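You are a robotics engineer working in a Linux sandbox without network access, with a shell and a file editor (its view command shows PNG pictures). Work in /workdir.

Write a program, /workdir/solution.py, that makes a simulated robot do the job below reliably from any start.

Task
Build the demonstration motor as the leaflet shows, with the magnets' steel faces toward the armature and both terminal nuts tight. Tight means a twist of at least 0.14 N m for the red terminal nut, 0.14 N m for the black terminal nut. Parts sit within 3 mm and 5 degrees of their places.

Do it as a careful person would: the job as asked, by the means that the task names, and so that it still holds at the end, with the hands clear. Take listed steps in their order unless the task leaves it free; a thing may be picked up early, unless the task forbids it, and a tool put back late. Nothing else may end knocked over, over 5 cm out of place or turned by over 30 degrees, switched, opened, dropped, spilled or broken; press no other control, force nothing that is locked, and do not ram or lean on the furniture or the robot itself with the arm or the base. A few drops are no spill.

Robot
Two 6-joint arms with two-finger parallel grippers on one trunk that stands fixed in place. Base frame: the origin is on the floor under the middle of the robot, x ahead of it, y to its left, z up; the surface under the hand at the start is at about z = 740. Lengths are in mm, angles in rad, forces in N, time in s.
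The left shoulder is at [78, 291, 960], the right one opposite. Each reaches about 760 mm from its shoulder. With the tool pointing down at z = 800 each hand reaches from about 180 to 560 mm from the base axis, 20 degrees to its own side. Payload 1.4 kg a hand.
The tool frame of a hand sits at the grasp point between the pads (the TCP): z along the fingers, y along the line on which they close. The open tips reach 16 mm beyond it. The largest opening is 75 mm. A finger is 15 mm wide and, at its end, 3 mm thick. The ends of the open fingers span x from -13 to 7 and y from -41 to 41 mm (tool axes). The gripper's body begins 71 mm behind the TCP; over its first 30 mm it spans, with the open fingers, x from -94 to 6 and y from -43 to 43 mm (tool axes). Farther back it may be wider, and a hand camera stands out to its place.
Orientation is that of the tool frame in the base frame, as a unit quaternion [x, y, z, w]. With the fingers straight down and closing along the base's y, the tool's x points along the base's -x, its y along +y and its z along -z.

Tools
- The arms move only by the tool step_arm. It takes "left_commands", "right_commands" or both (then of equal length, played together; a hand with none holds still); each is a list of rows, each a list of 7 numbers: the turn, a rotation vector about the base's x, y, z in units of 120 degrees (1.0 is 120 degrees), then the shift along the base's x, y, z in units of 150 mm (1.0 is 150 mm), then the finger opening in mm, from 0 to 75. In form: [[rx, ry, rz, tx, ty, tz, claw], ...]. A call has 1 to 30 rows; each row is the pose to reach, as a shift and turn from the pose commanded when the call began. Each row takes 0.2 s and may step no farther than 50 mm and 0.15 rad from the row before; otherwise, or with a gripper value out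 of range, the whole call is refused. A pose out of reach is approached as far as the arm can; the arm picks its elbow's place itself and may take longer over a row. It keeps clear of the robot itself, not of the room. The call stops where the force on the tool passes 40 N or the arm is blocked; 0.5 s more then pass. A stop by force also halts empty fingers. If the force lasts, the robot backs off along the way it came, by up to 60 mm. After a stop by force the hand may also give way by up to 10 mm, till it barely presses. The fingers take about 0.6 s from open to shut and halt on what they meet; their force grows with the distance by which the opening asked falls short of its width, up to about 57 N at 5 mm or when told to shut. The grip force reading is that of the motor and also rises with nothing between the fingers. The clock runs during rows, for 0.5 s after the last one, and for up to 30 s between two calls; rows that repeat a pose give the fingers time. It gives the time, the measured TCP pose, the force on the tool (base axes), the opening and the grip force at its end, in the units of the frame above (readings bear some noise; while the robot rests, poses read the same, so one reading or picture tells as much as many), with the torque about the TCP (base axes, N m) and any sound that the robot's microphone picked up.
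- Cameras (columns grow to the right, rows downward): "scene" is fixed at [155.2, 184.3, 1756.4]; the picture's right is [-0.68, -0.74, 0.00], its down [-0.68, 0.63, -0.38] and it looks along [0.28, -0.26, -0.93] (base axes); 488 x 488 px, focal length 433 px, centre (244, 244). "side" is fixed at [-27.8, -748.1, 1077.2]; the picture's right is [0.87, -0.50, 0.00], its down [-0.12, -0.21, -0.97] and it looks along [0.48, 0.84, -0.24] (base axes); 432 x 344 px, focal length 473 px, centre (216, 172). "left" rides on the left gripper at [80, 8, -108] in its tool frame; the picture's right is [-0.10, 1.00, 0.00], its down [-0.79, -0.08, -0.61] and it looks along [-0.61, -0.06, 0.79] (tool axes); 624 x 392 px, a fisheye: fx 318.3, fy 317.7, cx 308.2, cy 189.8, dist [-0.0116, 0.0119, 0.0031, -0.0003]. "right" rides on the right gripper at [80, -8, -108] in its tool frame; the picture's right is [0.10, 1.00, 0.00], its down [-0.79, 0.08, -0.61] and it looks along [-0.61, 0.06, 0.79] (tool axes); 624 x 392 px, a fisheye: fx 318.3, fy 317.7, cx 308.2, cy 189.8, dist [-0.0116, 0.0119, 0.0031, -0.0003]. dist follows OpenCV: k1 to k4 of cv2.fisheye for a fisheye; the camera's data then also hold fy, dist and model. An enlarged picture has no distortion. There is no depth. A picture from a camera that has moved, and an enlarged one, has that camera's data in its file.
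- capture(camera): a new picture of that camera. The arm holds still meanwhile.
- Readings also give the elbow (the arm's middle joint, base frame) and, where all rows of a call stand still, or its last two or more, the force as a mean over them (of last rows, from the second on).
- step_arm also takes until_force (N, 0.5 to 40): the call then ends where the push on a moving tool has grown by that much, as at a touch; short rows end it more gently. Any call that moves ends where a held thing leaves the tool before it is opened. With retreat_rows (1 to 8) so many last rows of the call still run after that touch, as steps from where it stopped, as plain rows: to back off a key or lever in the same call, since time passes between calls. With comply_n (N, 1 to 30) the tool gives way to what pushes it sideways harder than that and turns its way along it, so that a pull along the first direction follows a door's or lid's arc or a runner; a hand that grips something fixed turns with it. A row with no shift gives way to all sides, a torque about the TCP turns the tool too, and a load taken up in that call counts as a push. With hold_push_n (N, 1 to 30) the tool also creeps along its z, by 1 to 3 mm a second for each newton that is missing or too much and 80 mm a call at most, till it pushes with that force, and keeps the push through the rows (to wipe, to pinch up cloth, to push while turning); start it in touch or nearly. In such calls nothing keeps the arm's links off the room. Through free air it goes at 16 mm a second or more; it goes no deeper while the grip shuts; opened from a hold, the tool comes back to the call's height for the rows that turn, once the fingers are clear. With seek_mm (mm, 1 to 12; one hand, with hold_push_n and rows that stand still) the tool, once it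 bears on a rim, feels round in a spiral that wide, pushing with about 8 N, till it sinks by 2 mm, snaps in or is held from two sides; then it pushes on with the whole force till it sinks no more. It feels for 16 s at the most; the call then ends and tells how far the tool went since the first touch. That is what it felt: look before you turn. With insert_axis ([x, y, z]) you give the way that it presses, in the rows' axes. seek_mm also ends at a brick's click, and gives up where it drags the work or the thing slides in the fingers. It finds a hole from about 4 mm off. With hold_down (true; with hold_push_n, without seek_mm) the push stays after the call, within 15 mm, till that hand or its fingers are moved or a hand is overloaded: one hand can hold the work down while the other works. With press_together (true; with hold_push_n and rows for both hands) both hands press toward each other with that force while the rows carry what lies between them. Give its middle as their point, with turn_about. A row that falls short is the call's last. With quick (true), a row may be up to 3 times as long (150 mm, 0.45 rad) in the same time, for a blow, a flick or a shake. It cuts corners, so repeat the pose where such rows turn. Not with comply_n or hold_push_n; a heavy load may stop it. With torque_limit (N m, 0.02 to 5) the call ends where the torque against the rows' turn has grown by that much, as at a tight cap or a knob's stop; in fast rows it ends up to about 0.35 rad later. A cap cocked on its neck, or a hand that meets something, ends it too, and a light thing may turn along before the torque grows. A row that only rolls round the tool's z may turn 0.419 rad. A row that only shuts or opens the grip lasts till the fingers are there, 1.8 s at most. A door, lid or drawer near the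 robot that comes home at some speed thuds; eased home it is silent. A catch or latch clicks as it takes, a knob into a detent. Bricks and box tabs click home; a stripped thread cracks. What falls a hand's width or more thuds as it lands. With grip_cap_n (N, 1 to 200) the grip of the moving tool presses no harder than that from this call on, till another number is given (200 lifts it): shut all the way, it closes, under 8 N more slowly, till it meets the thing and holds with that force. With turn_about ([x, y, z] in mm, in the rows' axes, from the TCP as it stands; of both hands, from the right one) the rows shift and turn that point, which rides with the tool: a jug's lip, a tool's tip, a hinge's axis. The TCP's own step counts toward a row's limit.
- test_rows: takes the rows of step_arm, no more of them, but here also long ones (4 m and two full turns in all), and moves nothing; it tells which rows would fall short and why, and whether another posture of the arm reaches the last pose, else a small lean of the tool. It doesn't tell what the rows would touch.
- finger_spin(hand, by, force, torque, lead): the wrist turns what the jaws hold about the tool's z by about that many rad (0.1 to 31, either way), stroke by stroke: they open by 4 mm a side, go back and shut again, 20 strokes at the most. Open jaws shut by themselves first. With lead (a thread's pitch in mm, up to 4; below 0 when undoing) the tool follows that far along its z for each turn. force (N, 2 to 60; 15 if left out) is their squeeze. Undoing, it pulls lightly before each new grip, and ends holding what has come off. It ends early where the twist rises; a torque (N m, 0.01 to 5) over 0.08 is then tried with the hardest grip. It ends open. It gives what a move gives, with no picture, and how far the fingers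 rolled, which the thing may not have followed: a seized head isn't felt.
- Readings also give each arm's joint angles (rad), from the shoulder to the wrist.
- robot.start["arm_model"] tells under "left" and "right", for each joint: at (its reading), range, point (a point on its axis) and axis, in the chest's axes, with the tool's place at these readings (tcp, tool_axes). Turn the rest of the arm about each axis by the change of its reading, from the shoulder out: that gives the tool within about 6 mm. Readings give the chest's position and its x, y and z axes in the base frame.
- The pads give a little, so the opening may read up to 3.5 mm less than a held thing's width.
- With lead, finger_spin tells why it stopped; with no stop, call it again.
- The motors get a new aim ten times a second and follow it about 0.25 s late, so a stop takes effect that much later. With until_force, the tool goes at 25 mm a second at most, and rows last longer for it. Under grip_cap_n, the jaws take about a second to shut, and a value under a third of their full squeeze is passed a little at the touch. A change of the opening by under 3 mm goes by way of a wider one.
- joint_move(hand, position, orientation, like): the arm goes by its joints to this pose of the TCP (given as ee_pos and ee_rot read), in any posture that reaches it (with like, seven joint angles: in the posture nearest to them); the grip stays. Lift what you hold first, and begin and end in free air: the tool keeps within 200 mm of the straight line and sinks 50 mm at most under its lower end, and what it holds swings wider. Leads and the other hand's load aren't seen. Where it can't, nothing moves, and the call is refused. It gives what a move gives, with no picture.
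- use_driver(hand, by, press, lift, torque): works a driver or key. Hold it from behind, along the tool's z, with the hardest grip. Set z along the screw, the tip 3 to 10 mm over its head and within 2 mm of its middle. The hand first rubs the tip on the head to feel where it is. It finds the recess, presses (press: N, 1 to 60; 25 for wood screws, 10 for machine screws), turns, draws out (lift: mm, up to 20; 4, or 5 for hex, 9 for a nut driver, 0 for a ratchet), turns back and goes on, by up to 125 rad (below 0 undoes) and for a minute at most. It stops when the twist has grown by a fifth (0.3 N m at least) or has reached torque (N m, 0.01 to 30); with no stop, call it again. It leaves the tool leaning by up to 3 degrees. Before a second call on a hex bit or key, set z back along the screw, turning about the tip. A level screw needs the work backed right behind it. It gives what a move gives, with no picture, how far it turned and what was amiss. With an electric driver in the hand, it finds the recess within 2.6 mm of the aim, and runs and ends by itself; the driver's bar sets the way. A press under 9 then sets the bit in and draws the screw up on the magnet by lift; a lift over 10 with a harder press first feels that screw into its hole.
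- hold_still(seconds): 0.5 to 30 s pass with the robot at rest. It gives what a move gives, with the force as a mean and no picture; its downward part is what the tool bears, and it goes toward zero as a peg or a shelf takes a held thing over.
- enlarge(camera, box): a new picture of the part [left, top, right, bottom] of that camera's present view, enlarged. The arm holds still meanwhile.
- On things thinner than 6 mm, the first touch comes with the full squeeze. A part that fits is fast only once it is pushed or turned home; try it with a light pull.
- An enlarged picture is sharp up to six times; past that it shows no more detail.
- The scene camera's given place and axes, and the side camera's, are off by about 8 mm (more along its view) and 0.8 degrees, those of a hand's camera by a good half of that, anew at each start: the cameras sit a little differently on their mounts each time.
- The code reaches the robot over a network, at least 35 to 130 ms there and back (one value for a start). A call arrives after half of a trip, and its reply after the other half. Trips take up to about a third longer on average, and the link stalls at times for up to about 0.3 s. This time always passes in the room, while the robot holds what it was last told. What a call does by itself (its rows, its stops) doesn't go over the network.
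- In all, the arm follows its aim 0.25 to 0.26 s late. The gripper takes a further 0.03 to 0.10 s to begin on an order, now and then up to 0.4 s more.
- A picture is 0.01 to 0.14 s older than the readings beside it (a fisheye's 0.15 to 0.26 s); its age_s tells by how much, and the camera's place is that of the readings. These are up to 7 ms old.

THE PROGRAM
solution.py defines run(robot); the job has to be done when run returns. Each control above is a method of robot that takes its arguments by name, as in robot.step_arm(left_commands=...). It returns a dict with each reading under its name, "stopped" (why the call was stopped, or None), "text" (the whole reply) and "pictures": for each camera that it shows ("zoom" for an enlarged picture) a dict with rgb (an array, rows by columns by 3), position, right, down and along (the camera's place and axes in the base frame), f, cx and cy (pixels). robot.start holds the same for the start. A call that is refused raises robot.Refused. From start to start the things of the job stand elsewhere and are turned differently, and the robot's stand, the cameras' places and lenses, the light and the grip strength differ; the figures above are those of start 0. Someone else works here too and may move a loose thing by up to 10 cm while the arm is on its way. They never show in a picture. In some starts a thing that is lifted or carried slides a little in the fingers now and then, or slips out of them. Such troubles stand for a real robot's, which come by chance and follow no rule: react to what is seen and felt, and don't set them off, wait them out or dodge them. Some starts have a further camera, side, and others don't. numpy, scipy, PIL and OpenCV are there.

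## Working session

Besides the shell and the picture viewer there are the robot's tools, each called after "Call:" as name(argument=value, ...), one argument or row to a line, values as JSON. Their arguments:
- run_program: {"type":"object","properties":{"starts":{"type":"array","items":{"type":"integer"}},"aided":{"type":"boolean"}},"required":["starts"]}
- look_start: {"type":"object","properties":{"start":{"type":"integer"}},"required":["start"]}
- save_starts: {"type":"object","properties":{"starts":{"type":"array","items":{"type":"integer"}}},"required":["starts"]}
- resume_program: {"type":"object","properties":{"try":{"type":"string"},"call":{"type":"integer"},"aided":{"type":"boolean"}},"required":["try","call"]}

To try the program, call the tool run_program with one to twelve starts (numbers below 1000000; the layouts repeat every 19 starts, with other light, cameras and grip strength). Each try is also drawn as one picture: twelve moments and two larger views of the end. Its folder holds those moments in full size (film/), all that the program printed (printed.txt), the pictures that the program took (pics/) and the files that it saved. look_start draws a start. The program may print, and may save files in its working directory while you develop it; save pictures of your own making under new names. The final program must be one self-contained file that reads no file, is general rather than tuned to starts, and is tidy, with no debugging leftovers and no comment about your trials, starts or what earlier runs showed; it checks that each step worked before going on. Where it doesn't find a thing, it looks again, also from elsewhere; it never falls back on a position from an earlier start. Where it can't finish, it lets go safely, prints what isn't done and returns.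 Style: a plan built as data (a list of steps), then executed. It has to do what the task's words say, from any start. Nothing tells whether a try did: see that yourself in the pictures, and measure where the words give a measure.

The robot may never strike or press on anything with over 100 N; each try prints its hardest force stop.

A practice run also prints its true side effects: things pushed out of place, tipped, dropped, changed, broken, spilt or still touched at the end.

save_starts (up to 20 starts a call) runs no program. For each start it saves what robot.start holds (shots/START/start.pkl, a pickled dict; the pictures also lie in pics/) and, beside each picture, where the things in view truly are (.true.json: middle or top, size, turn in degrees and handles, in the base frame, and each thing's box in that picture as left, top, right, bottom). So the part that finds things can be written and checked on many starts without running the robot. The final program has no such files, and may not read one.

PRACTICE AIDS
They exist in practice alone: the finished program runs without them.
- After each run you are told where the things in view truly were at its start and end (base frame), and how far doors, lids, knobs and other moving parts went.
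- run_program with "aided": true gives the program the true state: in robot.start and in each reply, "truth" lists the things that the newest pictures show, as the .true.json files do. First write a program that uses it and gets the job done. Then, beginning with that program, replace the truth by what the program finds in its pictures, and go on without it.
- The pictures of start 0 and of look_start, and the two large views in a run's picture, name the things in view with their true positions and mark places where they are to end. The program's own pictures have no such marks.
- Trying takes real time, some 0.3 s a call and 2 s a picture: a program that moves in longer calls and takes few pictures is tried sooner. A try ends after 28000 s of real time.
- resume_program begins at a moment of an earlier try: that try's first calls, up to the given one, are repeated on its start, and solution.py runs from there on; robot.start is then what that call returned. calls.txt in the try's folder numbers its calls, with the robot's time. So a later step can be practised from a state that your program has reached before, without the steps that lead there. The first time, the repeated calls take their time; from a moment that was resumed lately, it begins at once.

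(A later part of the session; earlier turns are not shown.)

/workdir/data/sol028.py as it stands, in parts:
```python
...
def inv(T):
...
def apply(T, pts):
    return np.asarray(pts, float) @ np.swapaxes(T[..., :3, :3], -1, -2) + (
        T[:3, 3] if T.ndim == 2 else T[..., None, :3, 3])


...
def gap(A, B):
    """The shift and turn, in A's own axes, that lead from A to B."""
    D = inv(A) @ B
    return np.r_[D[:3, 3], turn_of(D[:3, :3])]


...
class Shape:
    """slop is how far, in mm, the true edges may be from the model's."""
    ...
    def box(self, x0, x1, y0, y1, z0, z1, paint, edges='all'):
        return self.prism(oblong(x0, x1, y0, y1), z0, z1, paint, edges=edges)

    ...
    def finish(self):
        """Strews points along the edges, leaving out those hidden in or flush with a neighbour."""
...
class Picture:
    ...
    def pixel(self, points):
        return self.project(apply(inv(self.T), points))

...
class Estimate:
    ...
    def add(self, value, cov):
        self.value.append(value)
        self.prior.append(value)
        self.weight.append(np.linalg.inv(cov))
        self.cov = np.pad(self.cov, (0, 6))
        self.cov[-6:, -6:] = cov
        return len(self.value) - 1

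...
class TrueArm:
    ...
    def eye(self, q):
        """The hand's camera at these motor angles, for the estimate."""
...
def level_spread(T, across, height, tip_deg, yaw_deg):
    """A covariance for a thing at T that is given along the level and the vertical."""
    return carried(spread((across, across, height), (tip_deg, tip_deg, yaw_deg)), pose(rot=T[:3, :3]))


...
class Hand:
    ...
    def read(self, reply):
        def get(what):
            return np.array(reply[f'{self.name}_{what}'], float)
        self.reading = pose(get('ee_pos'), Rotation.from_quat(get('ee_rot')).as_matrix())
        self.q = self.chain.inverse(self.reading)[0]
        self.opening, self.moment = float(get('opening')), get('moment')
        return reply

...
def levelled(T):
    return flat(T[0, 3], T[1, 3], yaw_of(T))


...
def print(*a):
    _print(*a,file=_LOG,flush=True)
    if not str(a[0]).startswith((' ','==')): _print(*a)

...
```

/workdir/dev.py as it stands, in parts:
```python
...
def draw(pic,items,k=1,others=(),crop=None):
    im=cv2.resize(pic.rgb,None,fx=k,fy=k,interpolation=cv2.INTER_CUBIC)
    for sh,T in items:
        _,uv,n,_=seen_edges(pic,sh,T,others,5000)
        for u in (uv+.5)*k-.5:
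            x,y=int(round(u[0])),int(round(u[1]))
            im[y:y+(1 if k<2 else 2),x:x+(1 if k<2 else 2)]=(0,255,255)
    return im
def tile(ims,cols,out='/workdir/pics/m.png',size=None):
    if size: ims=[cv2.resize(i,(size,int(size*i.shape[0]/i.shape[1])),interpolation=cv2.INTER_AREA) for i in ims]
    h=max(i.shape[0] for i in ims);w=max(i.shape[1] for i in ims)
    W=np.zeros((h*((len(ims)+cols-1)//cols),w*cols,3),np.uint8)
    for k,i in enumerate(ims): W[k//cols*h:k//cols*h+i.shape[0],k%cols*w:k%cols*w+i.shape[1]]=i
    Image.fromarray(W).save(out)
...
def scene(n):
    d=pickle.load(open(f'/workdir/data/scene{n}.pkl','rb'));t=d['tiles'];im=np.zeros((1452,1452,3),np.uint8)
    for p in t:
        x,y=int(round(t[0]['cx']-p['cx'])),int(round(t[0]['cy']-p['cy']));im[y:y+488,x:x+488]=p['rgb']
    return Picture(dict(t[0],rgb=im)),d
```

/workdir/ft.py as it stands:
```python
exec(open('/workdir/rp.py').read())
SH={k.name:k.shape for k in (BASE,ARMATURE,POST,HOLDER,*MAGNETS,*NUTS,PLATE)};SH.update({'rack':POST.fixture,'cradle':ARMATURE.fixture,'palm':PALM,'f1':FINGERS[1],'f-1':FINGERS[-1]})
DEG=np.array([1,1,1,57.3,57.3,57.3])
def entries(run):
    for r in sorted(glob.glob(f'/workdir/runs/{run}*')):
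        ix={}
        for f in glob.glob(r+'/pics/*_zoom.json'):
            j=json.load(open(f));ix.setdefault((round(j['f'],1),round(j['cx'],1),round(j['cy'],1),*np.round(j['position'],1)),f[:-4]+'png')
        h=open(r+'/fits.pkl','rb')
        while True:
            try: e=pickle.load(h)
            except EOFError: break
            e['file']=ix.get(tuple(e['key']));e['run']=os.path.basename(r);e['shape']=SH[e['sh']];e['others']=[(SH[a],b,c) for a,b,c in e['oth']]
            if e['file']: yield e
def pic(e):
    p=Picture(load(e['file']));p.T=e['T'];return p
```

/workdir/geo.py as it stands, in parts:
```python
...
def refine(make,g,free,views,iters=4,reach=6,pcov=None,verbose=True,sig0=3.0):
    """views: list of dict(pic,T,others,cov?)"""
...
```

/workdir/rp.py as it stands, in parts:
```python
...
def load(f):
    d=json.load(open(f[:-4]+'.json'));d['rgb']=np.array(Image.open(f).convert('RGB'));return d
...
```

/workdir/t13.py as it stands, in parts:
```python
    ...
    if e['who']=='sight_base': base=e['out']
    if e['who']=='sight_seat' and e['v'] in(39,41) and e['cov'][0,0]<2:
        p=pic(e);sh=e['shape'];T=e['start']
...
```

```bash
cd /workdir; for r in 028_start43 028_start44 028_start45 028_start46 028_start47 028_start48; do echo "## $r"; grep -A3 " took" runs/$r/log.txt | grep "took\|held" | awk '/took/{printf "\n%s %s %s:", $2,$3,$(NF)} /held/{ $1="";$2="";$3="";$4="";$5=""; printf "%s |", $0}' | cut -c1-170 | head -14; done
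```

```text
## 028_start43

post left t89:     [ 0.5 0. -0.3 -0.3 -0.5 -0.1] op7.7 0.80 0.82 |     [ 0. 0. -0.1 0.1 -0. 0. ] op7.7 0.69 0.76 |
post left t126:     [ 0.5 0.1 -0.2 -0.4 0.6 -0.1] op7.6 0.75 0.75 |     [-0. -0. -0. 0.1 0. -0.1] op7.6 0.69 0.69 |
armature left t163:     [-0. 0.1 0. -0. -0.1 -0.1] op39.3 0.63 0.63 |
blue magnet t219:     [-0.8 -0.1 0.3 0.2 0.3 -0. ] op35.6 0.65 0.65 |
red magnet t254:     [-0.5 0. 0.3 0.1 0.2 -0.1] op35.8 0.74 0.77 |     [ 0.2 -0.1 -0.2 -0.1 -0. -0.1] op35.8 0.76 0.76 |
brush holder t290:     [ 0.6 -0.2 -0.3 -0.4 -0.3 -0. ] op14.9 0.84 0.84 |
brush holder t334:     [ 0.6 0.1 -0.5 -0. -0. -0.3] op14.9 0.89 0.89 |
brush holder t365:     [ 0.8 -0.1 -0. 0.3 0. -0.4] op14.7 0.80 0.80 |     [-0. 0. 0. 0. 0. 0.1] op14.7 0.73 0.73 |
black nut t405:     [-0.4 -0.1 -0.9 0. -0.1 -0. ] op18.9 0.76 0.82 |     [ 0. 0. -0. 0. -0.1 0. ] op18.9 0.60 0.61 |
red nut t741:     [ 1.5 -0.2 -0.1 -0.1 -0.1 0. ] op18.9 0.76 0.76 |
## 028_start44

post left t108:     [ 0.3 -0.7 -0.3 0.1 0.2 -0.1] op6.8 0.51 0.60 |
post right t375:     [-0.6 0.2 0.8 -0.2 0.3 0.1] op7.3 0.74 0.79 |     [-0.1 0. 0.1 -0. 0.1 0. ] op7.3 0.77 0.82 |
post left t416:     [ 0.3 -0.1 0.4 -0.4 0.1 -0.2] op25.2 0.89 0.89 |     [ 0. 0. -0. -0. -0. -0.1] op25.2 0.89 0.89 |
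armature left t456:     [-0.8 -0.1 -1.2 -0. 1.5 -0.4] op39.4 0.60 0.69 |
blue magnet t498:     [ 0.1 0.2 1.3 0.1 0.6 -0.1] op35.4 0.82 0.83 |     [ 0. -0.1 -0. -0. -0. -0.1] op35.4 0.85 0.85 |
red magnet t533:     [ 0.7 0.2 0.9 -0.1 -0.8 -0.8] op15.7 0.74 0.74 |
red magnet t556:     [-0.3 0.4 0.7 -0.2 0.5 0.1] op35.7 0.80 0.79 |     [ 0.2 -0. -0.2 -0.2 -0.1 -0.1] op35.7 0.79 0.79 |
brush holder t597:     [-0.3 0.2 -0.1 0. -0.1 0.2] op14.8 0.90 0.90 |
brush holder t621:     [ 0.4 0.2 0.3 0.1 0.1 -0.1] op15.1 0.84 0.84 |     [-0. 0. 0.1 -0.1 -0. 0.1] op15.1 0.84 0.84 |
brush holder t658:     [-0.3 0.2 -0.1 0. 0.1 -0.1] op14.7 0.82 0.82 |
brush holder t686:     [-0.6 0.2 -0.1 0.1 0.2 -0. ] op14.9 0.85 0.85 |     [-0.1 -0. 0. 0. 0. 0.1] op14.9 0.79 0.79 |
black nut t767:     [ 2.1 0.2 -0. 0.1 -0. 0. ] op18.4 0.79 0.78 |     [ 0. 0. -0.1 0.1 0. -0. ] op18.4 0.74 0.74 |
red nut t1137:     [ 0.8 0.1 -0.2 -0.1 -0.1 0. ] op18.0 0.85 0.85 |     [-0. -0. 0. -0. -0. 0.] op18.0 0.82 0.82 |
## 028_start45

post left t107:     [-0.4 -0.2 0.5 0.2 0. -0.1] op7.3 0.79 0.80 |     [-0.1 -0. 0.3 -0.1 0.2 0. ] op7.3 0.73 0.77 |
post left t137:     [ 0. -0.2 0.4 0. 1. 0.1] op7.5 0.74 0.80 |     [-0.2 -0. 0.2 0. 0.1 0. ] op7.5 0.69 0.80 |
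armature left t171:     [-0. -0.1 -0. -0. 0.3 0.1] op39.6 0.64 0.64 |
blue magnet t219:     [ 0.4 -0.5 -0.5 -0. -0.2 0.1] op35.7 0.79 0.81 |     [ 0.5 -0.2 -0.7 -0. -0.1 0. ] op35.7 0.84 0.86 |
blue magnet t258:     [ 0.2 0.4 -0.1 0.1 0.4 -0.1] op35.7 0.72 0.80 |     [-0. -0. 0. 0. -0.2 0. ] op35.7 0.80 0.78 |
blue magnet t296:     [ 0.1 -0.9 -0.1 0.2 1.1 0. ] op35.3 0.82 0.80 |     [ 0. 0.1 -0.1 0.1 0. 0.1] op35.3 0.78 0.78 |
blue magnet t333:     [ 0.4 -0.9 -0.2 0.2 0.9 0.2] op35.4 0.83 0.81 |     [ 0.1 0. -0.1 0.1 -0. 0.1] op35.4 0.78 0.78 |
blue magnet t371:     [-0.4 -0.3 -0.2 -0.2 0.6 -0.3] op35.7 0.70 0.81 |     [-0. -0. -0. -0.1 -0.2 -0.1] op35.7 0.78 0.82 |
blue magnet t409:     [ 0.7 0.3 -0.2 -0.1 0.3 0.1] op35.6 0.74 0.81 |     [-0. 0. 0. -0.1 -0.2 -0.1] op35.6 0.80 0.84 |
blue magnet t447:     [ 0.4 -0.9 0.1 -0.4 1. -0. ] op35.2 0.84 0.81 |     [ 0. 0. -0.1 0. -0. 0. ] op35.2 0.80 0.80 |
blue magnet t500:     [0.4 0.2 0. 0.1 0.2 0. ] op35.8 0.74 0.82 |     [-0. -0. -0. 0.1 -0.1 0.1] op35.8 0.77 0.79 |
blue magnet t537:     [0.7 0.2 0.3 0.1 0.3 0.1] op35.6 0.72 0.80 |     [-0. -0. -0. 0.1 -0.2 0.1] op35.6 0.77 0.78 |
blue magnet t575:     [ 0.4 -0.9 -0.1 0.4 1. 0.3] op35.3 0.84 0.80 |     [0. 0. 0. 0.1 0. 0.1] op35.3 0.78 0.78 |
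## 028_start46

post left t117:     [ 0.3 0.3 -0.2 0.3 0.4 -0. ] op7.3 0.68 0.70 |     [ 0. 0. -0.1 0. 0. 0.1] op7.3 0.66 0.66 |
post left t147:     [ 0.1 0.3 -0.2 0. 0.7 0.1] op7.5 0.70 0.73 |     [-0.1 -0. 0.1 -0. 0.1 -0. ] op7.5 0.62 0.67 |
armature left t180:     [-0.4 0.3 -0.2 0. 0.1 0.4] op39.4 0.60 0.60 |
blue magnet t226:     [-0.4 -0.4 0.3 -0.2 1.6 0.1] op35.6 0.85 0.86 |     [-0.1 -0. 0.1 -0. 0.3 0. ] op35.6 0.79 0.80 |
red magnet t332:     [ 0.6 -0.4 -0.1 0.3 -1.4 -0.1] op35.9 0.89 0.85 |     [ 0.1 -0. -0. -0. -0.2 0.1] op35.9 0.93 0.93 |
brush holder t407:     [ 0. -0.4 0.5 -0.2 -0.3 0.1] op14.9 0.86 0.86 |     [-0.1 -0. 0.2 -0.1 -0.1 -0.1] op14.9 0.79 0.79 |
brush holder t457:     [-0.3 0.2 0.3 -0.1 0.1 0.2] op15.1 0.79 0.79 |
brush holder t493:     [-1.9 -0.4 0.2 0.2 0.3 -0.1] op14.8 0.82 0.82 |     [-0.1 -0. 0.1 -0. -0. 0.1] op14.8 0.79 0.80 |
black nut t539:     [ 0.1 -0.4 0.4 -0. -0.1 0. ] op18.6 0.76 0.70 |     [ 0.1 -0. -0.1 0.1 -0.1 -0. ] op18.6 0.80 0.78 |
red nut t921:     [ 1.3 -0.6 -1. 0.1 -0.1 -0.1] op18.5 0.87 0.87 |     [ 0.1 0. -0.1 0. 0. -0. ] op18.5 0.86 0.87 |
## 028_start47

post left t115:     [ 0.4 -0.1 0.1 -0.5 0.5 0.1] op7.8 0.81 0.83 |     [-0.1 -0. 0.1 0. 0.1 -0.1] op7.8 0.78 0.79 |
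post left t196:     (left hand): the held thing left the tool; the commanded pose is now the measured one |     other slot: stopped in row 11 (left hand): the held thing 
## 028_start48

post left t103:     [ 0.1 0. -0.2 0.2 0.7 -0.1] op7.6 0.75 0.75 |     [ 0. -0. -0. -0. 0.1 -0. ] op7.6 0.71 0.71 |
post left t150:     [ 0.2 -0. 0. -0.4 0.7 -0.1] op7.8 0.74 0.74 |     [-0. -0. 0. 0. 0. -0.1] op7.8 0.75 0.75 |
armature left t180:     [-0.1 -0.1 0.5 -0. -0.1 0.1] op39.3 0.70 0.70 |     [-0. -0. 0. -0. 0. 0.] op39.3 0.67 0.67 |
blue magnet t218:     [0.2 0. 0.1 0. 0.2 0. ] op35.7 0.88 0.88 |
blue magnet t251:     [-0.5 -0.1 0.4 -0.4 1.1 0.2] op35.9 0.81 0.81 |     [-0.1 0.1 0.1 0.1 0.1 0.1] op35.9 0.86 0.87 |
red magnet t317:     [-0.9 -0.2 -1.6 -0.2 0.5 0.1] op35.5 0.71 0.74 |
brush holder t359:     [-0.1 -0.1 0.2 -1. -0.2 -0. ] op14.9 0.86 0.87 |
brush holder t394:     [-1. -0.1 -0.1 -0.2 0. 0. ] op14.6 0.89 0.80 |     [ 0. -0. 0. -0.1 0.1 -0. ] op14.6 0.84 0.75 |
brush holder t444:     [ 0. 0.1 0. -0. -0. 0.1] op14.9 0.85 0.85 |
brush holder t477:     [-0.4 -0.1 -0.4 -0.4 -0. -0.1] op14.9 0.79 0.79 |     [ 0. 0. -0. -0.1 -0. 0. ] op14.9 0.80 0.80 |
black nut t512:     [ 0.4 -0.1 -0.2 -0.1 0.1 -0. ] op18.7 0.69 0.75 |     [ 0. 0. 0. 0. -0.1 0. ] op18.7 0.67 0.72 |
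red nut t833:     [ 0.6 0.1 -1.7 0.1 0.1 -0. ] op18.3 0.85 0.85 |
```

```bash
cd /workdir; cat > r2.py <<'E'
import pickle,sys,glob,numpy as np
np.set_printoptions(precision=1,suppress=True,linewidth=170)
h=open(sorted(glob.glob(f'runs/{sys.argv[1]}*'))[-1]+'/replies.pkl','rb');pickle.load(h);a,b,s=int(sys.argv[2]),int(sys.argv[3]),sys.argv[4]
n=0
while n<b:
    name,r=pickle.load(h)
    if isinstance(r,str): continue
    n+=1
    if n>=a and name=='step_arm': print(n,r['time'],r[s+'_ee_pos'],r[s+'_force'],r[s+'_opening'],r[s+'_grasp_force'],r['stopped'])
E
python3 r2.py 028_start44 62 76 left; echo; python3 r2.py 028_start47 103 118 left;  sed -n 16,24p runs/028_start44/log.txt | cut -c1-200
```

```text
63 95.3 [187.0, 331.5, 936.5] [0.0, 0.3, 0.6] 75.1 0.1 None
66 99.3 [465.9, 179.9, 833.8] [-0.6, 0.3, 0.0] 23.7 0.1 None
68 101.6 [466.6, 177.2, 813.0] [-3.1, 2.3, 1.2] 23.7 0.1 None
69 103.6 [466.9, 178.4, 797.8] [0.6, 0.8, 0.2] 23.7 0.1 None
70 105.1 [466.4, 178.8, 786.4] [0.1, 0.3, -0.3] 23.7 0.2 None
71 106.7 [465.9, 178.8, 785.8] [-1.0, -0.2, -0.2] 7.5 59.8 None
72 108.4 [461.7, 180.1, 813.7] [0.8, -0.9, -2.6] 6.9 59.1 None
74 111.7 [448.5, -20.2, 829.8] [-1.3, 0.3, -0.6] 6.8 60.7 None
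76 113.1 [447.9, -20.8, 828.7] [0.6, 1.0, 2.8] 6.8 60.1 None

105 186.3 [516.0, 66.3, 837.6] [4.8, -1.7, -0.3] 23.4 0.0 None
107 188.7 [516.2, 66.1, 813.9] [-5.3, 3.5, 1.0] 23.4 0.0 None
108 190.5 [517.5, 66.8, 803.6] [0.8, -0.2, 1.5] 23.4 0.0 None
109 192.3 [517.6, 66.1, 791.9] [-0.1, -0.1, 1.3] 23.4 0.0 None
110 193.9 [517.6, 66.2, 791.0] [-2.3, 0.9, 0.5] 7.6 51.3 None
111 195.7 [515.1, 67.6, 817.5] [0.9, -0.7, -1.3] 7.6 50.3 None
113 198.9 [402.5, 38.0, 828.9] [-1.1, 0.6, 1.1] 0.2 39.3 stopped in row 11 (left hand): the held thing left the tool; the commanded pose is now the measured one
114 200.9 [402.4, 37.7, 829.0] [0.6, 0.2, -0.2] 10.0 0.0 None
115 202.5 [402.7, 39.6, 864.8] [-1.8, 0.5, -2.4] 10.0 0.0 None
117 207.9 [187.3, 336.2, 936.9] [0.4, -0.5, -0.4] 10.0 0.2 None
== stand a post in the slot by the studs c61 t88 cpu22
  part v12 w0.78 s0.84 n116 (array([465.4, 179.2, 744.5]), array([-0.6, -1.8,  0.5, -0.1,  0.5, -1.3]))
 took post left z[ 0.3  0.  -1. ] w7.9 op6.9 cost0.2 final True slack[ 0.9  0.   1.8  0.  -0.1  0. ] t108
  held v13 w0.51 s0.51 n83 [ 0.3 -0.7 -0.3  0.1  0.2 -0.1] op6.8 0.51 0.60
  base v14 w0.77 s0.82 n420 [-1.5 -1.1  0.2  0.   0.1 -0.1]
  down err [ 0.6  2.6 16.4]
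  held v15 w0.51 s0.51 n83 [ 0.1  0.1 -0.   0.   0.1 -0. ] op6.8 0.51 0.64
  base v16 w0.78 s0.83 n420 [-1.  -0.2 -1.   0.1  0.1 -0.1]
   ins lean[0. 0.] at[2.  1.5] rot[-0.4 -0.9  0.4] sunk-21.3
```

```bash
cd /workdir; grep -h " seat v" runs/028*/log.txt | sed 's/array//g; s/  */ /g; s/\[ /[/g; s/ \]/]/g' | awk '{print}' | cut -c1-90 | grep -n "" | sed -n '1,75p' | awk 'NR<=23 || NR>=50'; cat rp.py dev.py
```

```text
1: seat v16 w0.61 s0.64 n135 (([-0.2, 0.1, 0.7, -0.5, -0. , -0.1]), True)
2: seat v23 w0.59 s0.60 n133 (([-0.1, -0.1, 0.5, -0.1, 0. , 0.]), True)
3: seat v32 w0.47 s0.55 n420 (([-1.4, 0.5, 0.3, 0.2, 0.1, 0.1]), True)
4: seat v39 w0.70 s0.94 n145 (([-0.1, 1.8, -0.8, 1.6, -0.4, 0.4]), True)
5: seat v46 w0.43 s0.86 n208 (([0.5, 1.9, -1.4, 1.2, 0.1, 0.2]), True)
6: seat v53 w0.65 s0.69 n141 (([-0.5, -0.4, 0.1, -0.7, 0.2, -0.1]), True)
7: seat v62 w0.61 s0.69 n230 (([-0.2, 0. , 0.8, 0.5, 0. , 0.3]), True)
8: seat v69 w0.63 s0.65 n82 (([0.2, -0.1, -0.6, -0.3, -0.3, 0.]), True)
9: seat v102 w0.61 s0.80 n82 (([-0.3, -0.5, -0.3, -0.8, 0.2, 0.5]), True)
10: seat v48 w0.74 s0.78 n111 (([-0.4, 1. , 0.6, 0.6, 0.3, -0.3]), True)
11: seat v55 w0.85 s0.86 n142 (([-0.5, -0.4, -0.7, -0.1, -0.2, -0.]), True)
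12: seat v62 w0.55 s0.65 n390 (([0.5, 0. , 0.3, 0.2, -0.1, 0.]), True)
13: seat v69 w0.88 s0.90 n208 (([0.1, 1.2, -1. , 0.7, 0.1, 0.2]), True)
14: seat v78 w0.40 s0.80 n208 (([-0.1, 1.2, -1.8, -0.1, 0.2, 0.2]), True)
15: seat v87 w0.67 s0.72 n120 (([-0.5, 0.5, 0.4, -0.7, -0.2, -0.1]), True)
16: seat v100 w0.62 s0.68 n127 (([0.2, -0. , 1. , -1.4, -0.4, -0.1]), True)
17: seat v109 w0.68 s0.78 n82 (([-0.2, 0.9, 1.2, 0.2, 0.4, 0.6]), True)
18: seat v155 w0.63 s0.88 n88 (([0.3, -0.5, -0.1, 0. , -0.2, -0.3]), True)
19: seat v18 w0.64 s0.67 n118 (([-0.1, 0.1, 0.9, -0.6, 0. , 0.2]), True)
20: seat v25 w0.65 s0.69 n112 (([-0.2, -0.1, 0.1, -0.2, -0. , 0.1]), True)
21: seat v32 w0.51 s0.61 n391 (([0.5, 0.4, 0.4, -0. , -0.1, 0.]), True)
22: seat v39 w0.62 s0.76 n175 (([-0.6, 4.9, -0.7, 4.4, 0.1, 0.1]), False)
23: seat v41 w0.70 s0.83 n303 (([-5. , -6.4, -3.9, -4.7, 0.8, -1.]), False)
50: seat v167 w0.63 s0.81 n173 (([0.4, 0.4, -4.2, 1.1, 0.3, -0.]), False)
51: seat v169 w0.71 s0.85 n303 (([-5.7, -1.7, -1.3, -1.4, 0.4, -0.8]), False)
52: seat v176 w0.62 s0.77 n176 (([-0.2, 4.9, -0.7, 4.6, 0. , 0.6]), False)
53: seat v178 w0.70 s0.84 n304 (([-5.1, -6.5, -4. , -4.8, 0.7, -1.]), False)
54: seat v187 w0.71 s0.86 n145 (([0.5, 0.4, -4.1, 1.2, 0.3, 0.5]), False)
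55: seat v189 w0.70 s0.84 n304 (([-5.7, -1.9, -1.2, -1.6, 0.6, -0.9]), False)
56: seat v196 w0.61 s0.76 n174 (([-1.9, 3.8, -1.1, 3.9, 1.7, -0.1]), False)
57: seat v198 w0.71 s0.84 n305 (([-3.5, -5.8, -3.6, -4.1, -0.6, -0.6]), False)
58: seat v209 w0.68 s0.80 n178 (([1.3, 4.5, -0.7, 4.8, -1.4, 0.4]), False)
59: seat v211 w0.68 s0.82 n305 (([-6.6, -6.7, -3.5, -5.1, 2.3, -1.5]), False)
60: seat v218 w0.67 s0.80 n175 (([1.1, 4.5, -0.9, 4.6, -1.3, 1.1]), False)
61: seat v220 w0.71 s0.85 n305 (([-6.8, -6.3, -3.4, -4.9, 2.3, -1.4]), False)
62: seat v227 w0.60 s0.76 n176 (([0.2, 4.9, -0.7, 4.6, -0.3, 0.5]), False)
63: seat v230 w0.69 s0.82 n304 (([-6.1, -6.7, -3.8, -4.8, 1.2, -0.9]), False)
64: seat v239 w0.67 s0.79 n178 (([1.3, 4.7, -0.8, 4.8, -1.3, 0.6]), False)
65: seat v241 w0.71 s0.84 n305 (([-6.3, -6.5, -3.5, -4.9, 2. , -1.4]), False)
66: seat v248 w0.74 s0.91 n135 (([0.2, 0.3, -4.4, 0.8, 0.2, -0.]), False)
67: seat v250 w0.70 s0.84 n304 (([-6. , -1.4, -0.6, -1.2, 0.8, -0.9]), False)
68: seat v257 w0.62 s0.78 n169 (([-0.5, 2.1, -2.7, 2.8, -0. , 0.5]), False)
69: seat v259 w0.70 s0.83 n306 (([-5.3, -3.9, -2.2, -3.1, 1. , -1.]), False)
70: seat v266 w0.58 s0.74 n177 (([0.1, 0.5, -4. , 1.3, 0.3, 0.2]), False)
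71: seat v268 w0.71 s0.84 n304 (([-5.8, -2. , -1.2, -1.7, 0.7, -0.9]), False)
72: seat v275 w0.68 s0.85 n155 (([0. , 0.1, -4. , 1.2, 0.4, -0.1]), False)
73: seat v277 w0.69 s0.83 n305 (([-5.7, -2. , -1.1, -1.6, 0.7, -1.]), False)
74: seat v284 w0.72 s0.87 n142 (([0. , 0.4, -4.1, 1.1, -0. , 0.4]), False)
75: seat v286 w0.70 s0.84 n304 (([-6. , -1.9, -1. , -1.5, 1. , -1.]), False)
exec(open('/workdir/dev.py').read())
import json
def load(f):
    d=json.load(open(f[:-4]+'.json'));d['rgb']=np.array(Image.open(f).convert('RGB'));return d
def surveys(run):
    fs=sorted(glob.glob(sorted(glob.glob(f'/workdir/runs/{run}*'))[-1]+'/pics/*_zoom.png'))
    fs=[f for f in fs if json.load(open(f[:-4]+'.json'))['position'][2]>1400]
    return [fs[k:k+9] for k in range(0,len(fs),9)]
class Fake:
    def __init__(s,fs,start): s.start=start;s.t=[load(f) for f in fs]
    def enlarge(s,**k): return dict(pictures=dict(zoom=s.t.pop(0)))
import sys,pickle,glob,time,os
src=''.join(open(f).read() for f in sorted(glob.glob('/workdir/src/*.py')))
exec(compile(src,'all','exec'),globals())
from PIL import Image
np.set_printoptions(precision=2,suppress=True,linewidth=170)
def draw(pic,items,k=1,others=(),crop=None):
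    im=cv2.resize(pic.rgb,None,fx=k,fy=k,interpolation=cv2.INTER_CUBIC)
    for sh,T in items:
        _,uv,n,_=seen_edges(pic,sh,T,others,5000)
        for u in (uv+.5)*k-.5:
            x,y=int(round(u[0])),int(round(u[1]))
            im[y:y+(1 if k<2 else 2),x:x+(1 if k<2 else 2)]=(0,255,255)
    return im
def tile(ims,cols,out='/workdir/pics/m.png',size=None):
    if size: ims=[cv2.resize(i,(size,int(size*i.shape[0]/i.shape[1])),interpolation=cv2.INTER_AREA) for i in ims]
    h=max(i.shape[0] for i in ims);w=max(i.shape[1] for i in ims)
    W=np.zeros((h*((len(ims)+cols-1)//cols),w*cols,3),np.uint8)
    for k,i in enumerate(ims): W[k//cols*h:k//cols*h+i.shape[0],k%cols*w:k%cols*w+i.shape[1]]=i
    Image.fromarray(W).save(out)
def rd(r,h): return pose(r[h+'_ee_pos'],Rotation.from_quat(r[h+'_ee_rot']).as_matrix())
def plot(series,w=300,h=240,title=''):
    im=np.full((h,w,3),255,np.uint8);X=np.concatenate([np.asarray(s[0],float) for s in series]);Y=np.concatenate([np.asarray(s[1],float) for s in series])
    x0,x1,y0,y1=X.min(),X.max()+1e-9,Y.min(),Y.max()+1e-9
    for s,c in zip(series,[(0,0,255),(255,0,0),(0,150,0),(200,120,0),(160,0,160),(0,160,160),(0,0,0)]):
        P=np.c_[8+(np.asarray(s[0])-x0)/(x1-x0)*(w-16),h-8-(np.asarray(s[1])-y0)/(y1-y0)*(h-30)].astype(np.int32)
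        cv2.polylines(im,[P],False,c,1)
        for p in P: cv2.circle(im,tuple(int(v) for v in p),1,c,-1)
    cv2.putText(im,f'{title} x {x0:.1f}..{x1:.1f} y {y0:.2f}..{y1:.2f}',(3,13),0,.4,(0,0,0));cv2.rectangle(im,(0,0),(w-1,h-1),(180,180,180));return im
def scene(n):
    d=pickle.load(open(f'/workdir/data/scene{n}.pkl','rb'));t=d['tiles'];im=np.zeros((1452,1452,3),np.uint8)
    for p in t:
        x,y=int(round(t[0]['cx']-p['cx'])),int(round(t[0]['cy']-p['cy']));im[y:y+488,x:x+488]=p['rgb']
    return Picture(dict(t[0],rgb=im)),d
```

```bash
cd /workdir; cat > r3.py <<'E'
exec(open('/workdir/ft.py').read())
es=[e for e in entries('028') if 'magnet' in e['sh'] and e['who'] in('sight_part',)]
seen=set();out=[]
for e in es:
    if e['file'] in seen: continue
    seen.add(e['file']);out.append(e)
print(len(out))
ims=[]
for e in out:
    T=e['out'];eye=apply(inv(T),e['T'][:3,3]);print(e['run'],e['sh'],e['v'],round(T[2,3]-740,1),eye.round(0),round(e['share'],2)) if T[2,3]<745 else 0
E
python3 r3.py
```

```text
45
028_start43 blue magnet 33 -0.2 [ -7. 121. 153.] 0.72
028_start43 red magnet 40 -0.5 [   9. -107.  181.] 0.85
028_start44 blue magnet 63 -0.8 [   8. -108.  186.] 0.82
028_start44 red magnet 70 -2.1 [128.   5. 156.] 0.76
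028_start44 red magnet 72 -0.3 [   6. -106.  188.] 0.86
028_start45 blue magnet 33 -0.4 [ -3.  50. 225.] 0.73
028_start45 red magnet 355 0.6 [   7. -113.  181.] 0.85
028_start46 blue magnet 33 -1.1 [   8. -135.  156.] 0.78
028_start46 red magnet 48 -1.2 [   5. -130.  158.] 0.84
028_start48 blue magnet 36 -0.8 [  5. -83. 210.] 0.84
028_start48 blue magnet 38 0.2 [ -14. -115.  183.] 0.83
028_start48 red magnet 49 -0.1 [  9. 107. 182.] 0.66
```

```bash
cd /workdir; cat >> r3.py <<'E'
def crop(e,k,T=None,m=14,edges=True):
    p=pic(e);T=e['out'] if T is None else T;im=draw(p,[(e['shape'],T)] if edges else [],k,e['others']);uv=p.pixel(apply(T,e['shape'].corners))*k
    c=(uv.min(0)+uv.max(0))/2;w=(uv.max(0)-uv.min(0)).max()/2+m*k
    return cv2.resize(cv2.getRectSubPix(im,(int(2*w),int(2*w)),tuple(c)),(400,400),interpolation=cv2.INTER_AREA)
sel=[('028_start43',33),('028_start44',70),('028_start48',49)]
for r,v in sel: ims+=[crop(e,3,edges=False) for e in out if e['run']==r and e['v']==v]
for r,v in sel: ims+=[crop(e,3) for e in out if e['run']==r and e['v']==v]
tile(ims,3)
E
python3 r3.py >/dev/null
```

```text
(no output)
```

View /workdir/pics/m.png

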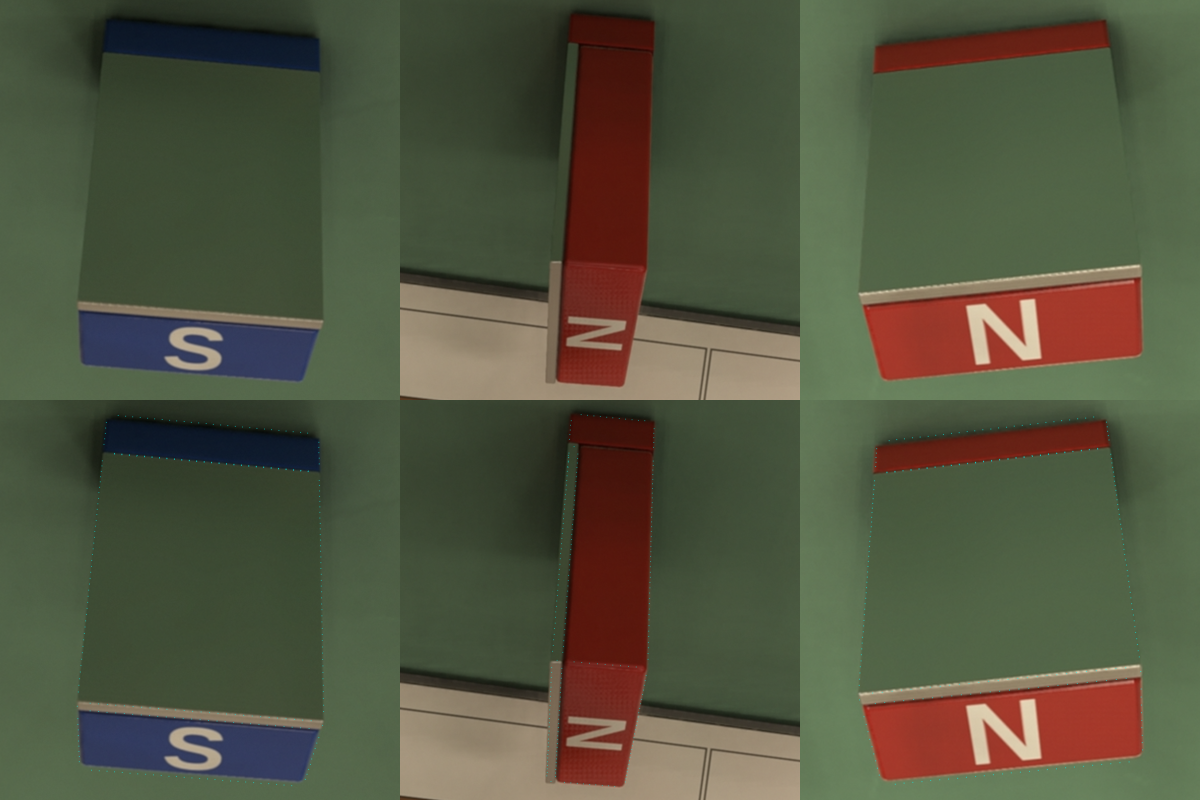

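```bash
cd /workdir; cat geo.py | head -60; python3 - <<'E'
import json,glob
f=glob.glob('/workdir/shots/*/pics/*scene.true.json')[0]
d=json.load(open(f))
for t in (d if isinstance(d,list) else d.get('things',d)): print(str(t)[:170])
E
```

```text
from dev import *
def refine(make,g,free,views,iters=4,reach=6,pcov=None,verbose=True,sig0=3.0):
    """views: list of dict(pic,T,others,cov?)"""
    g=dict(g)
    for it in range(iters):
        for k in free: g[k]+=1e-7
        S=make(g);D=[]
        for k in free:
            for eps in (1e-4,-1e-4):
                S2=make({**g,k:g[k]+eps})
                if len(S2.p)==len(S.p): break
            D.append((S2.p-S.p)/eps if len(S2.p)==len(S.p) else 0*S.p)
        D=np.array(D)
        A=np.eye(len(free))*0.3;b=np.zeros(len(free));rs=[]
        sigma=max(0.7,sig0*0.6**it)
        for v in views:
            idx,uv,n,sl=seen_edges(v['pic'],S,v['T'],v.get('others',()),1500)
            if len(idx)<20: continue
            off,w=edge_peaks(v['pic'],uv,n,reach,0)
            wt=w/(1+(off/sigma)**2)**2;j=wt.argmax(1);r=off[np.arange(len(j)),j];wt=wt.max(1)
            Jg=np.einsum('knd,nd->nk',D[:,idx],sl[:,:3])
            Pi=np.linalg.inv(v.get('cov',spread(3,2)))*v.get('k',0.25);Hpp=(sl.T*wt)@sl+Pi;Hpg=(sl.T*wt)@Jg
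            K=np.linalg.solve(Hpp,np.c_[Hpg,sl.T@(wt*r)-(Pi@gap(v['anchor'],v['T']) if 'anchor' in v else 0)])
            A+=(Jg.T*wt)@Jg-Hpg.T@K[:,:-1];b+=Jg.T@(wt*r)-Hpg.T@K[:,-1]
            v['K']=K;rs.append(r[wt>.2])
        d=np.linalg.solve(A,b)
        for k,x in zip(free,d): g[k]+=x
        for v in views:
            if 'K' in v: v['T']=v['T']@nudge(v['K'][:,-1]-v['K'][:,:-1]@d)
    if verbose: print('rms',np.concatenate(rs).std().round(2),{k:round(float(g[k]),2) for k in free})
    return g
{'name': 'motor base', 'centre': [499.0, -150.0, 760.0], 'size': [190.0, 140.0, 41.0], 'yaw': 30.0, 'tilt': 0, 'foot_top_z': [740.0, 781.0], 'box': [207, 197, 315, 292]}
{'name': 'armature', 'centre': [590.0, 115.0, 774.0], 'size': [156.0, 40.0, 40.0], 'yaw': -90.0, 'tilt': 11, 'foot_top_z': [751.0, 797.0], 'box': [304, 96, 323, 162]}
{'name': 'bearing post', 'centre': [470.0, 130.0, 771.0], 'size': [8.0, 26.0, 54.0], 'yaw': -90.0, 'tilt': 0, 'foot_top_z': [744.0, 798.0], 'box': [253, 110, 265, 124]}
{'name': 'red field magnet', 'centre': [529.0, -512.0, 770.0], 'size': [36.0, 16.0, 60.0], 'yaw': -10.0, 'tilt': 0, 'foot_top_z': [740.0, 800.0], 'box': [250, 417, 271, 4
{'name': 'brush holder', 'centre': [661.0, -370.0, 762.0], 'size': [16.0, 46.0, 44.0], 'yaw': -65.0, 'tilt': 0, 'foot_top_z': [740.0, 784.0], 'box': [318, 349, 345, 364]}
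{'name': 'bearing post', 'centre': [470.0, 70.0, 771.0], 'size': [8.0, 26.0, 54.0], 'yaw': -90.0, 'tilt': 0, 'foot_top_z': [744.0, 798.0], 'box': [250, 136, 263, 148]}
{'name': 'blue field magnet', 'centre': [486.0, -301.0, 770.0], 'size': [36.0, 16.0, 60.0], 'yaw': -12.0, 'tilt': 0, 'foot_top_z': [740.0, 800.0], 'box': [238, 306, 258, 
{'name': 'brush holder', 'centre': [553.0, -396.0, 762.0], 'size': [16.0, 46.0, 44.0], 'yaw': 72.0, 'tilt': 0, 'foot_top_z': [740.0, 784.0], 'box': [264, 357, 288, 373]}
{'name': 'red terminal nut', 'centre': [480.0, -488.0, 750.0], 'size': [20.0, 20.0, 14.0], 'yaw': -4.0, 'tilt': 90, 'foot_top_z': [737.0, 762.0], 'box': [231, 404, 241, 4
{'name': 'black terminal nut', 'centre': [648.0, -196.0, 747.0], 'size': [20.0, 20.0, 14.0], 'yaw': -146.0, 'tilt': 0, 'foot_top_z': [740.0, 754.0], 'box': [324, 267, 334
```

```bash
cd /workdir; cat > r4.py <<'E'
exec(open('/workdir/ft.py').read())
exec(open('/workdir/geo.py').read().replace('from dev import *',''))
def mk(g):
    s=Shape().box(-g['w'],g['w'],-g['b'],g['f'],g['s'],g['t'],'red').box(-g['w'],g['w'],-g['b'],g['ff'],g['z0'],g['s'],'red')
    return s.box(-g['sw'],g['sw'],g['f'],g['sf'],g['s'],g['st'],'steel').finish()
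g0=dict(w=17.8,b=8,f=6.2,s=9,t=59.8,ff=8,z0=0,sw=17.8,sf=7.9,st=59.8)
views=[];seen=set();n45=0
for e in entries('028'):
    if 'magnet' not in e['sh'] or e['file'] in seen: continue
    T=e['start']
    if e['who']=='sight_part' and T[2,3]<745:
        seen.add(e['file']);T=levelled(e['out']);v=dict(cov=level_spread(T,5,.8,.3,3),kind='table')
    elif e['who']=='sight_seat':
        seen.add(e['file'])
        if '45' in e['run']:
            n45+=1
            if 6<n45<55: continue
        v=dict(cov=level_spread(T,.35,.4,.7,.5),kind='seat')
    else: continue
    p=pic(e);v.update(pic=p,T=T,anchor=T,others=e['others'],k=6.0,e=e);views.append(v)
print(len(views))
for sel in ('table','seat',None):
    vs=[dict(v) for v in views if sel in (None,v['kind'])]
    g=refine(mk,g0,list(g0),vs,iters=7,reach=9,sig0=5)
    if sel=='seat':
        for v in vs: print(v['e']['run'][-2:],v['e']['sh'][:3],v['e']['v'],apply(inv(v['T']),v['pic'].T[:3,3]).round(0),gap(v['anchor'],v['T'])*DEG)
pickle.dump((g,[(v['e'],v['T'],v['anchor']) for v in vs]),open('/tmp/g.pkl','wb')) if 0 else 0
def crop(e,k,T,sh,m=14,edges=True):
    p=pic(e);im=draw(p,[(sh,T)] if edges else [],k,e['others']);uv=p.pixel(apply(T,e['shape'].corners))*k
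    c=(uv.min(0)+uv.max(0))/2;w=(uv.max(0)-uv.min(0)).max()/2+m*k
    return cv2.resize(cv2.getRectSubPix(im,(int(2*w),int(2*w)),tuple(c)),(400,400),interpolation=cv2.INTER_AREA)
ss=[v for v in vs if v['kind']=='seat']
tile([crop(v['e'],2,v['anchor'],mk(g),30) for v in [ss[k] for k in (0,1,2,4,5,7)]],3)
E
python3 r4.py
```

```text
40
rms 0.24 {'w': 17.87, 'b': 8.11, 'f': 5.76, 's': 8.35, 't': 59.6, 'ff': 7.69, 'z0': -0.6, 'sw': 17.96, 'sf': 7.7, 'st': 59.59}
rms 0.26 {'w': 17.77, 'b': 7.58, 'f': 6.15, 's': 11.17, 't': 59.37, 'ff': 7.86, 'z0': 0.0, 'sw': 17.89, 'sf': 7.95, 'st': 59.37}
43 blu 39 [ -8. 126. 141.] [-0.13 -0.05  0.08  0.29 -0.4   0.04]
43 red 46 [   9. -108.  174.] [ 0.33  0.   -0.18  0.02  0.33  0.21]
44 blu 69 [   8. -109.  176.] [ 0.18  0.06 -0.05  0.02  0.09  0.09]
44 red 78 [   7. -106.  180.] [ 0.01  0.05 -0.08  0.07  0.06  0.05]
45 blu 39 [ -8.  47. 218.] [-0.1   0.06 -0.04 -0.16 -0.38  0.18]
45 blu 41 [135.  54. 187.] [ 0.09 -0.07 -0.02 -0.09  0.3  -0.16]
45 blu 48 [ -8.  46. 219.] [-0.09  0.04 -0.02 -0.13 -0.29  0.2 ]
45 blu 50 [135.  54. 187.] [ 0.08 -0.1   0.01  0.06  0.21 -0.14]
45 blu 57 [ -9.  40. 220.] [-0.04 -0.04  0.02  0.16 -0.06  0.25]
45 blu 59 [135.  48. 192.] [-0.11  0.12  0.1   0.29 -0.27  0.09]
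45 blu 293 [ -8.  45. 218.] [ 0.01 -0.02  0.02  0.14  0.07  0.21]
45 blu 296 [138.  47. 192.] [-0.03 -0.04  0.04  0.22 -0.12 -0.04]
45 blu 303 [ -6.  48. 213.] [ 0.08  0.03 -0.03  0.07  0.1   0.04]
45 blu 305 [131.  51. 191.] [ 0.05 -0.08 -0.   -0.11  0.12 -0.08]
45 blu 312 [ -6.  46. 216.] [-0.09  0.05 -0.04 -0.11 -0.24  0.32]
45 blu 314 [137.  46. 190.] [-0.07  0.12  0.06  0.01 -0.14  0.05]
45 blu 325 [ -9.  43. 217.] [ 0.01 -0.04  0.02  0.21  0.06  0.16]
45 blu 327 [136.  48. 190.] [-0.08  0.1   0.08  0.11 -0.23  0.05]
45 blu 336 [ -8.  46. 214.] [-0.01  0.04 -0.02  0.02 -0.06  0.3 ]
45 blu 338 [136.  47. 189.] [-0.1   0.08  0.1   0.02 -0.22  0.06]
45 blu 345 [ -5.  48. 215.] [ 0.06  0.05 -0.03 -0.06  0.03 -0.02]
45 blu 347 [136.  53. 184.] [ 0.06 -0.1   0.05 -0.17  0.17 -0.16]
45 blu 354 [ -5.  45. 214.] [-0.06 -0.04 -0.01  0.2  -0.21  0.09]
45 red 365 [   9. -113.  177.] [ 0.13 -0.03 -0.23  0.19  0.23 -0.15]
46 blu 47 [  10. -133.  148.] [ 0.11 -0.04  0.16  0.26  0.14  0.08]
46 red 58 [   4. -137.  138.] [-0.03 -0.15  0.04  0.08 -0.04 -0.03]
48 blu 48 [ -11. -112.  178.] [-0.22  0.03  0.06  0.11 -0.09 -0.11]
48 red 55 [ 10. 116. 172.] [ 0.12 -0.05 -0.07  0.24  0.27 -0.05]
rms 0.29 {'w': 17.79, 'b': 7.64, 'f': 6.17, 's': 8.37, 't': 59.49, 'ff': 7.99, 'z0': -0.51, 'sw': 17.91, 'sf': 7.98, 'st': 59.49}
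```

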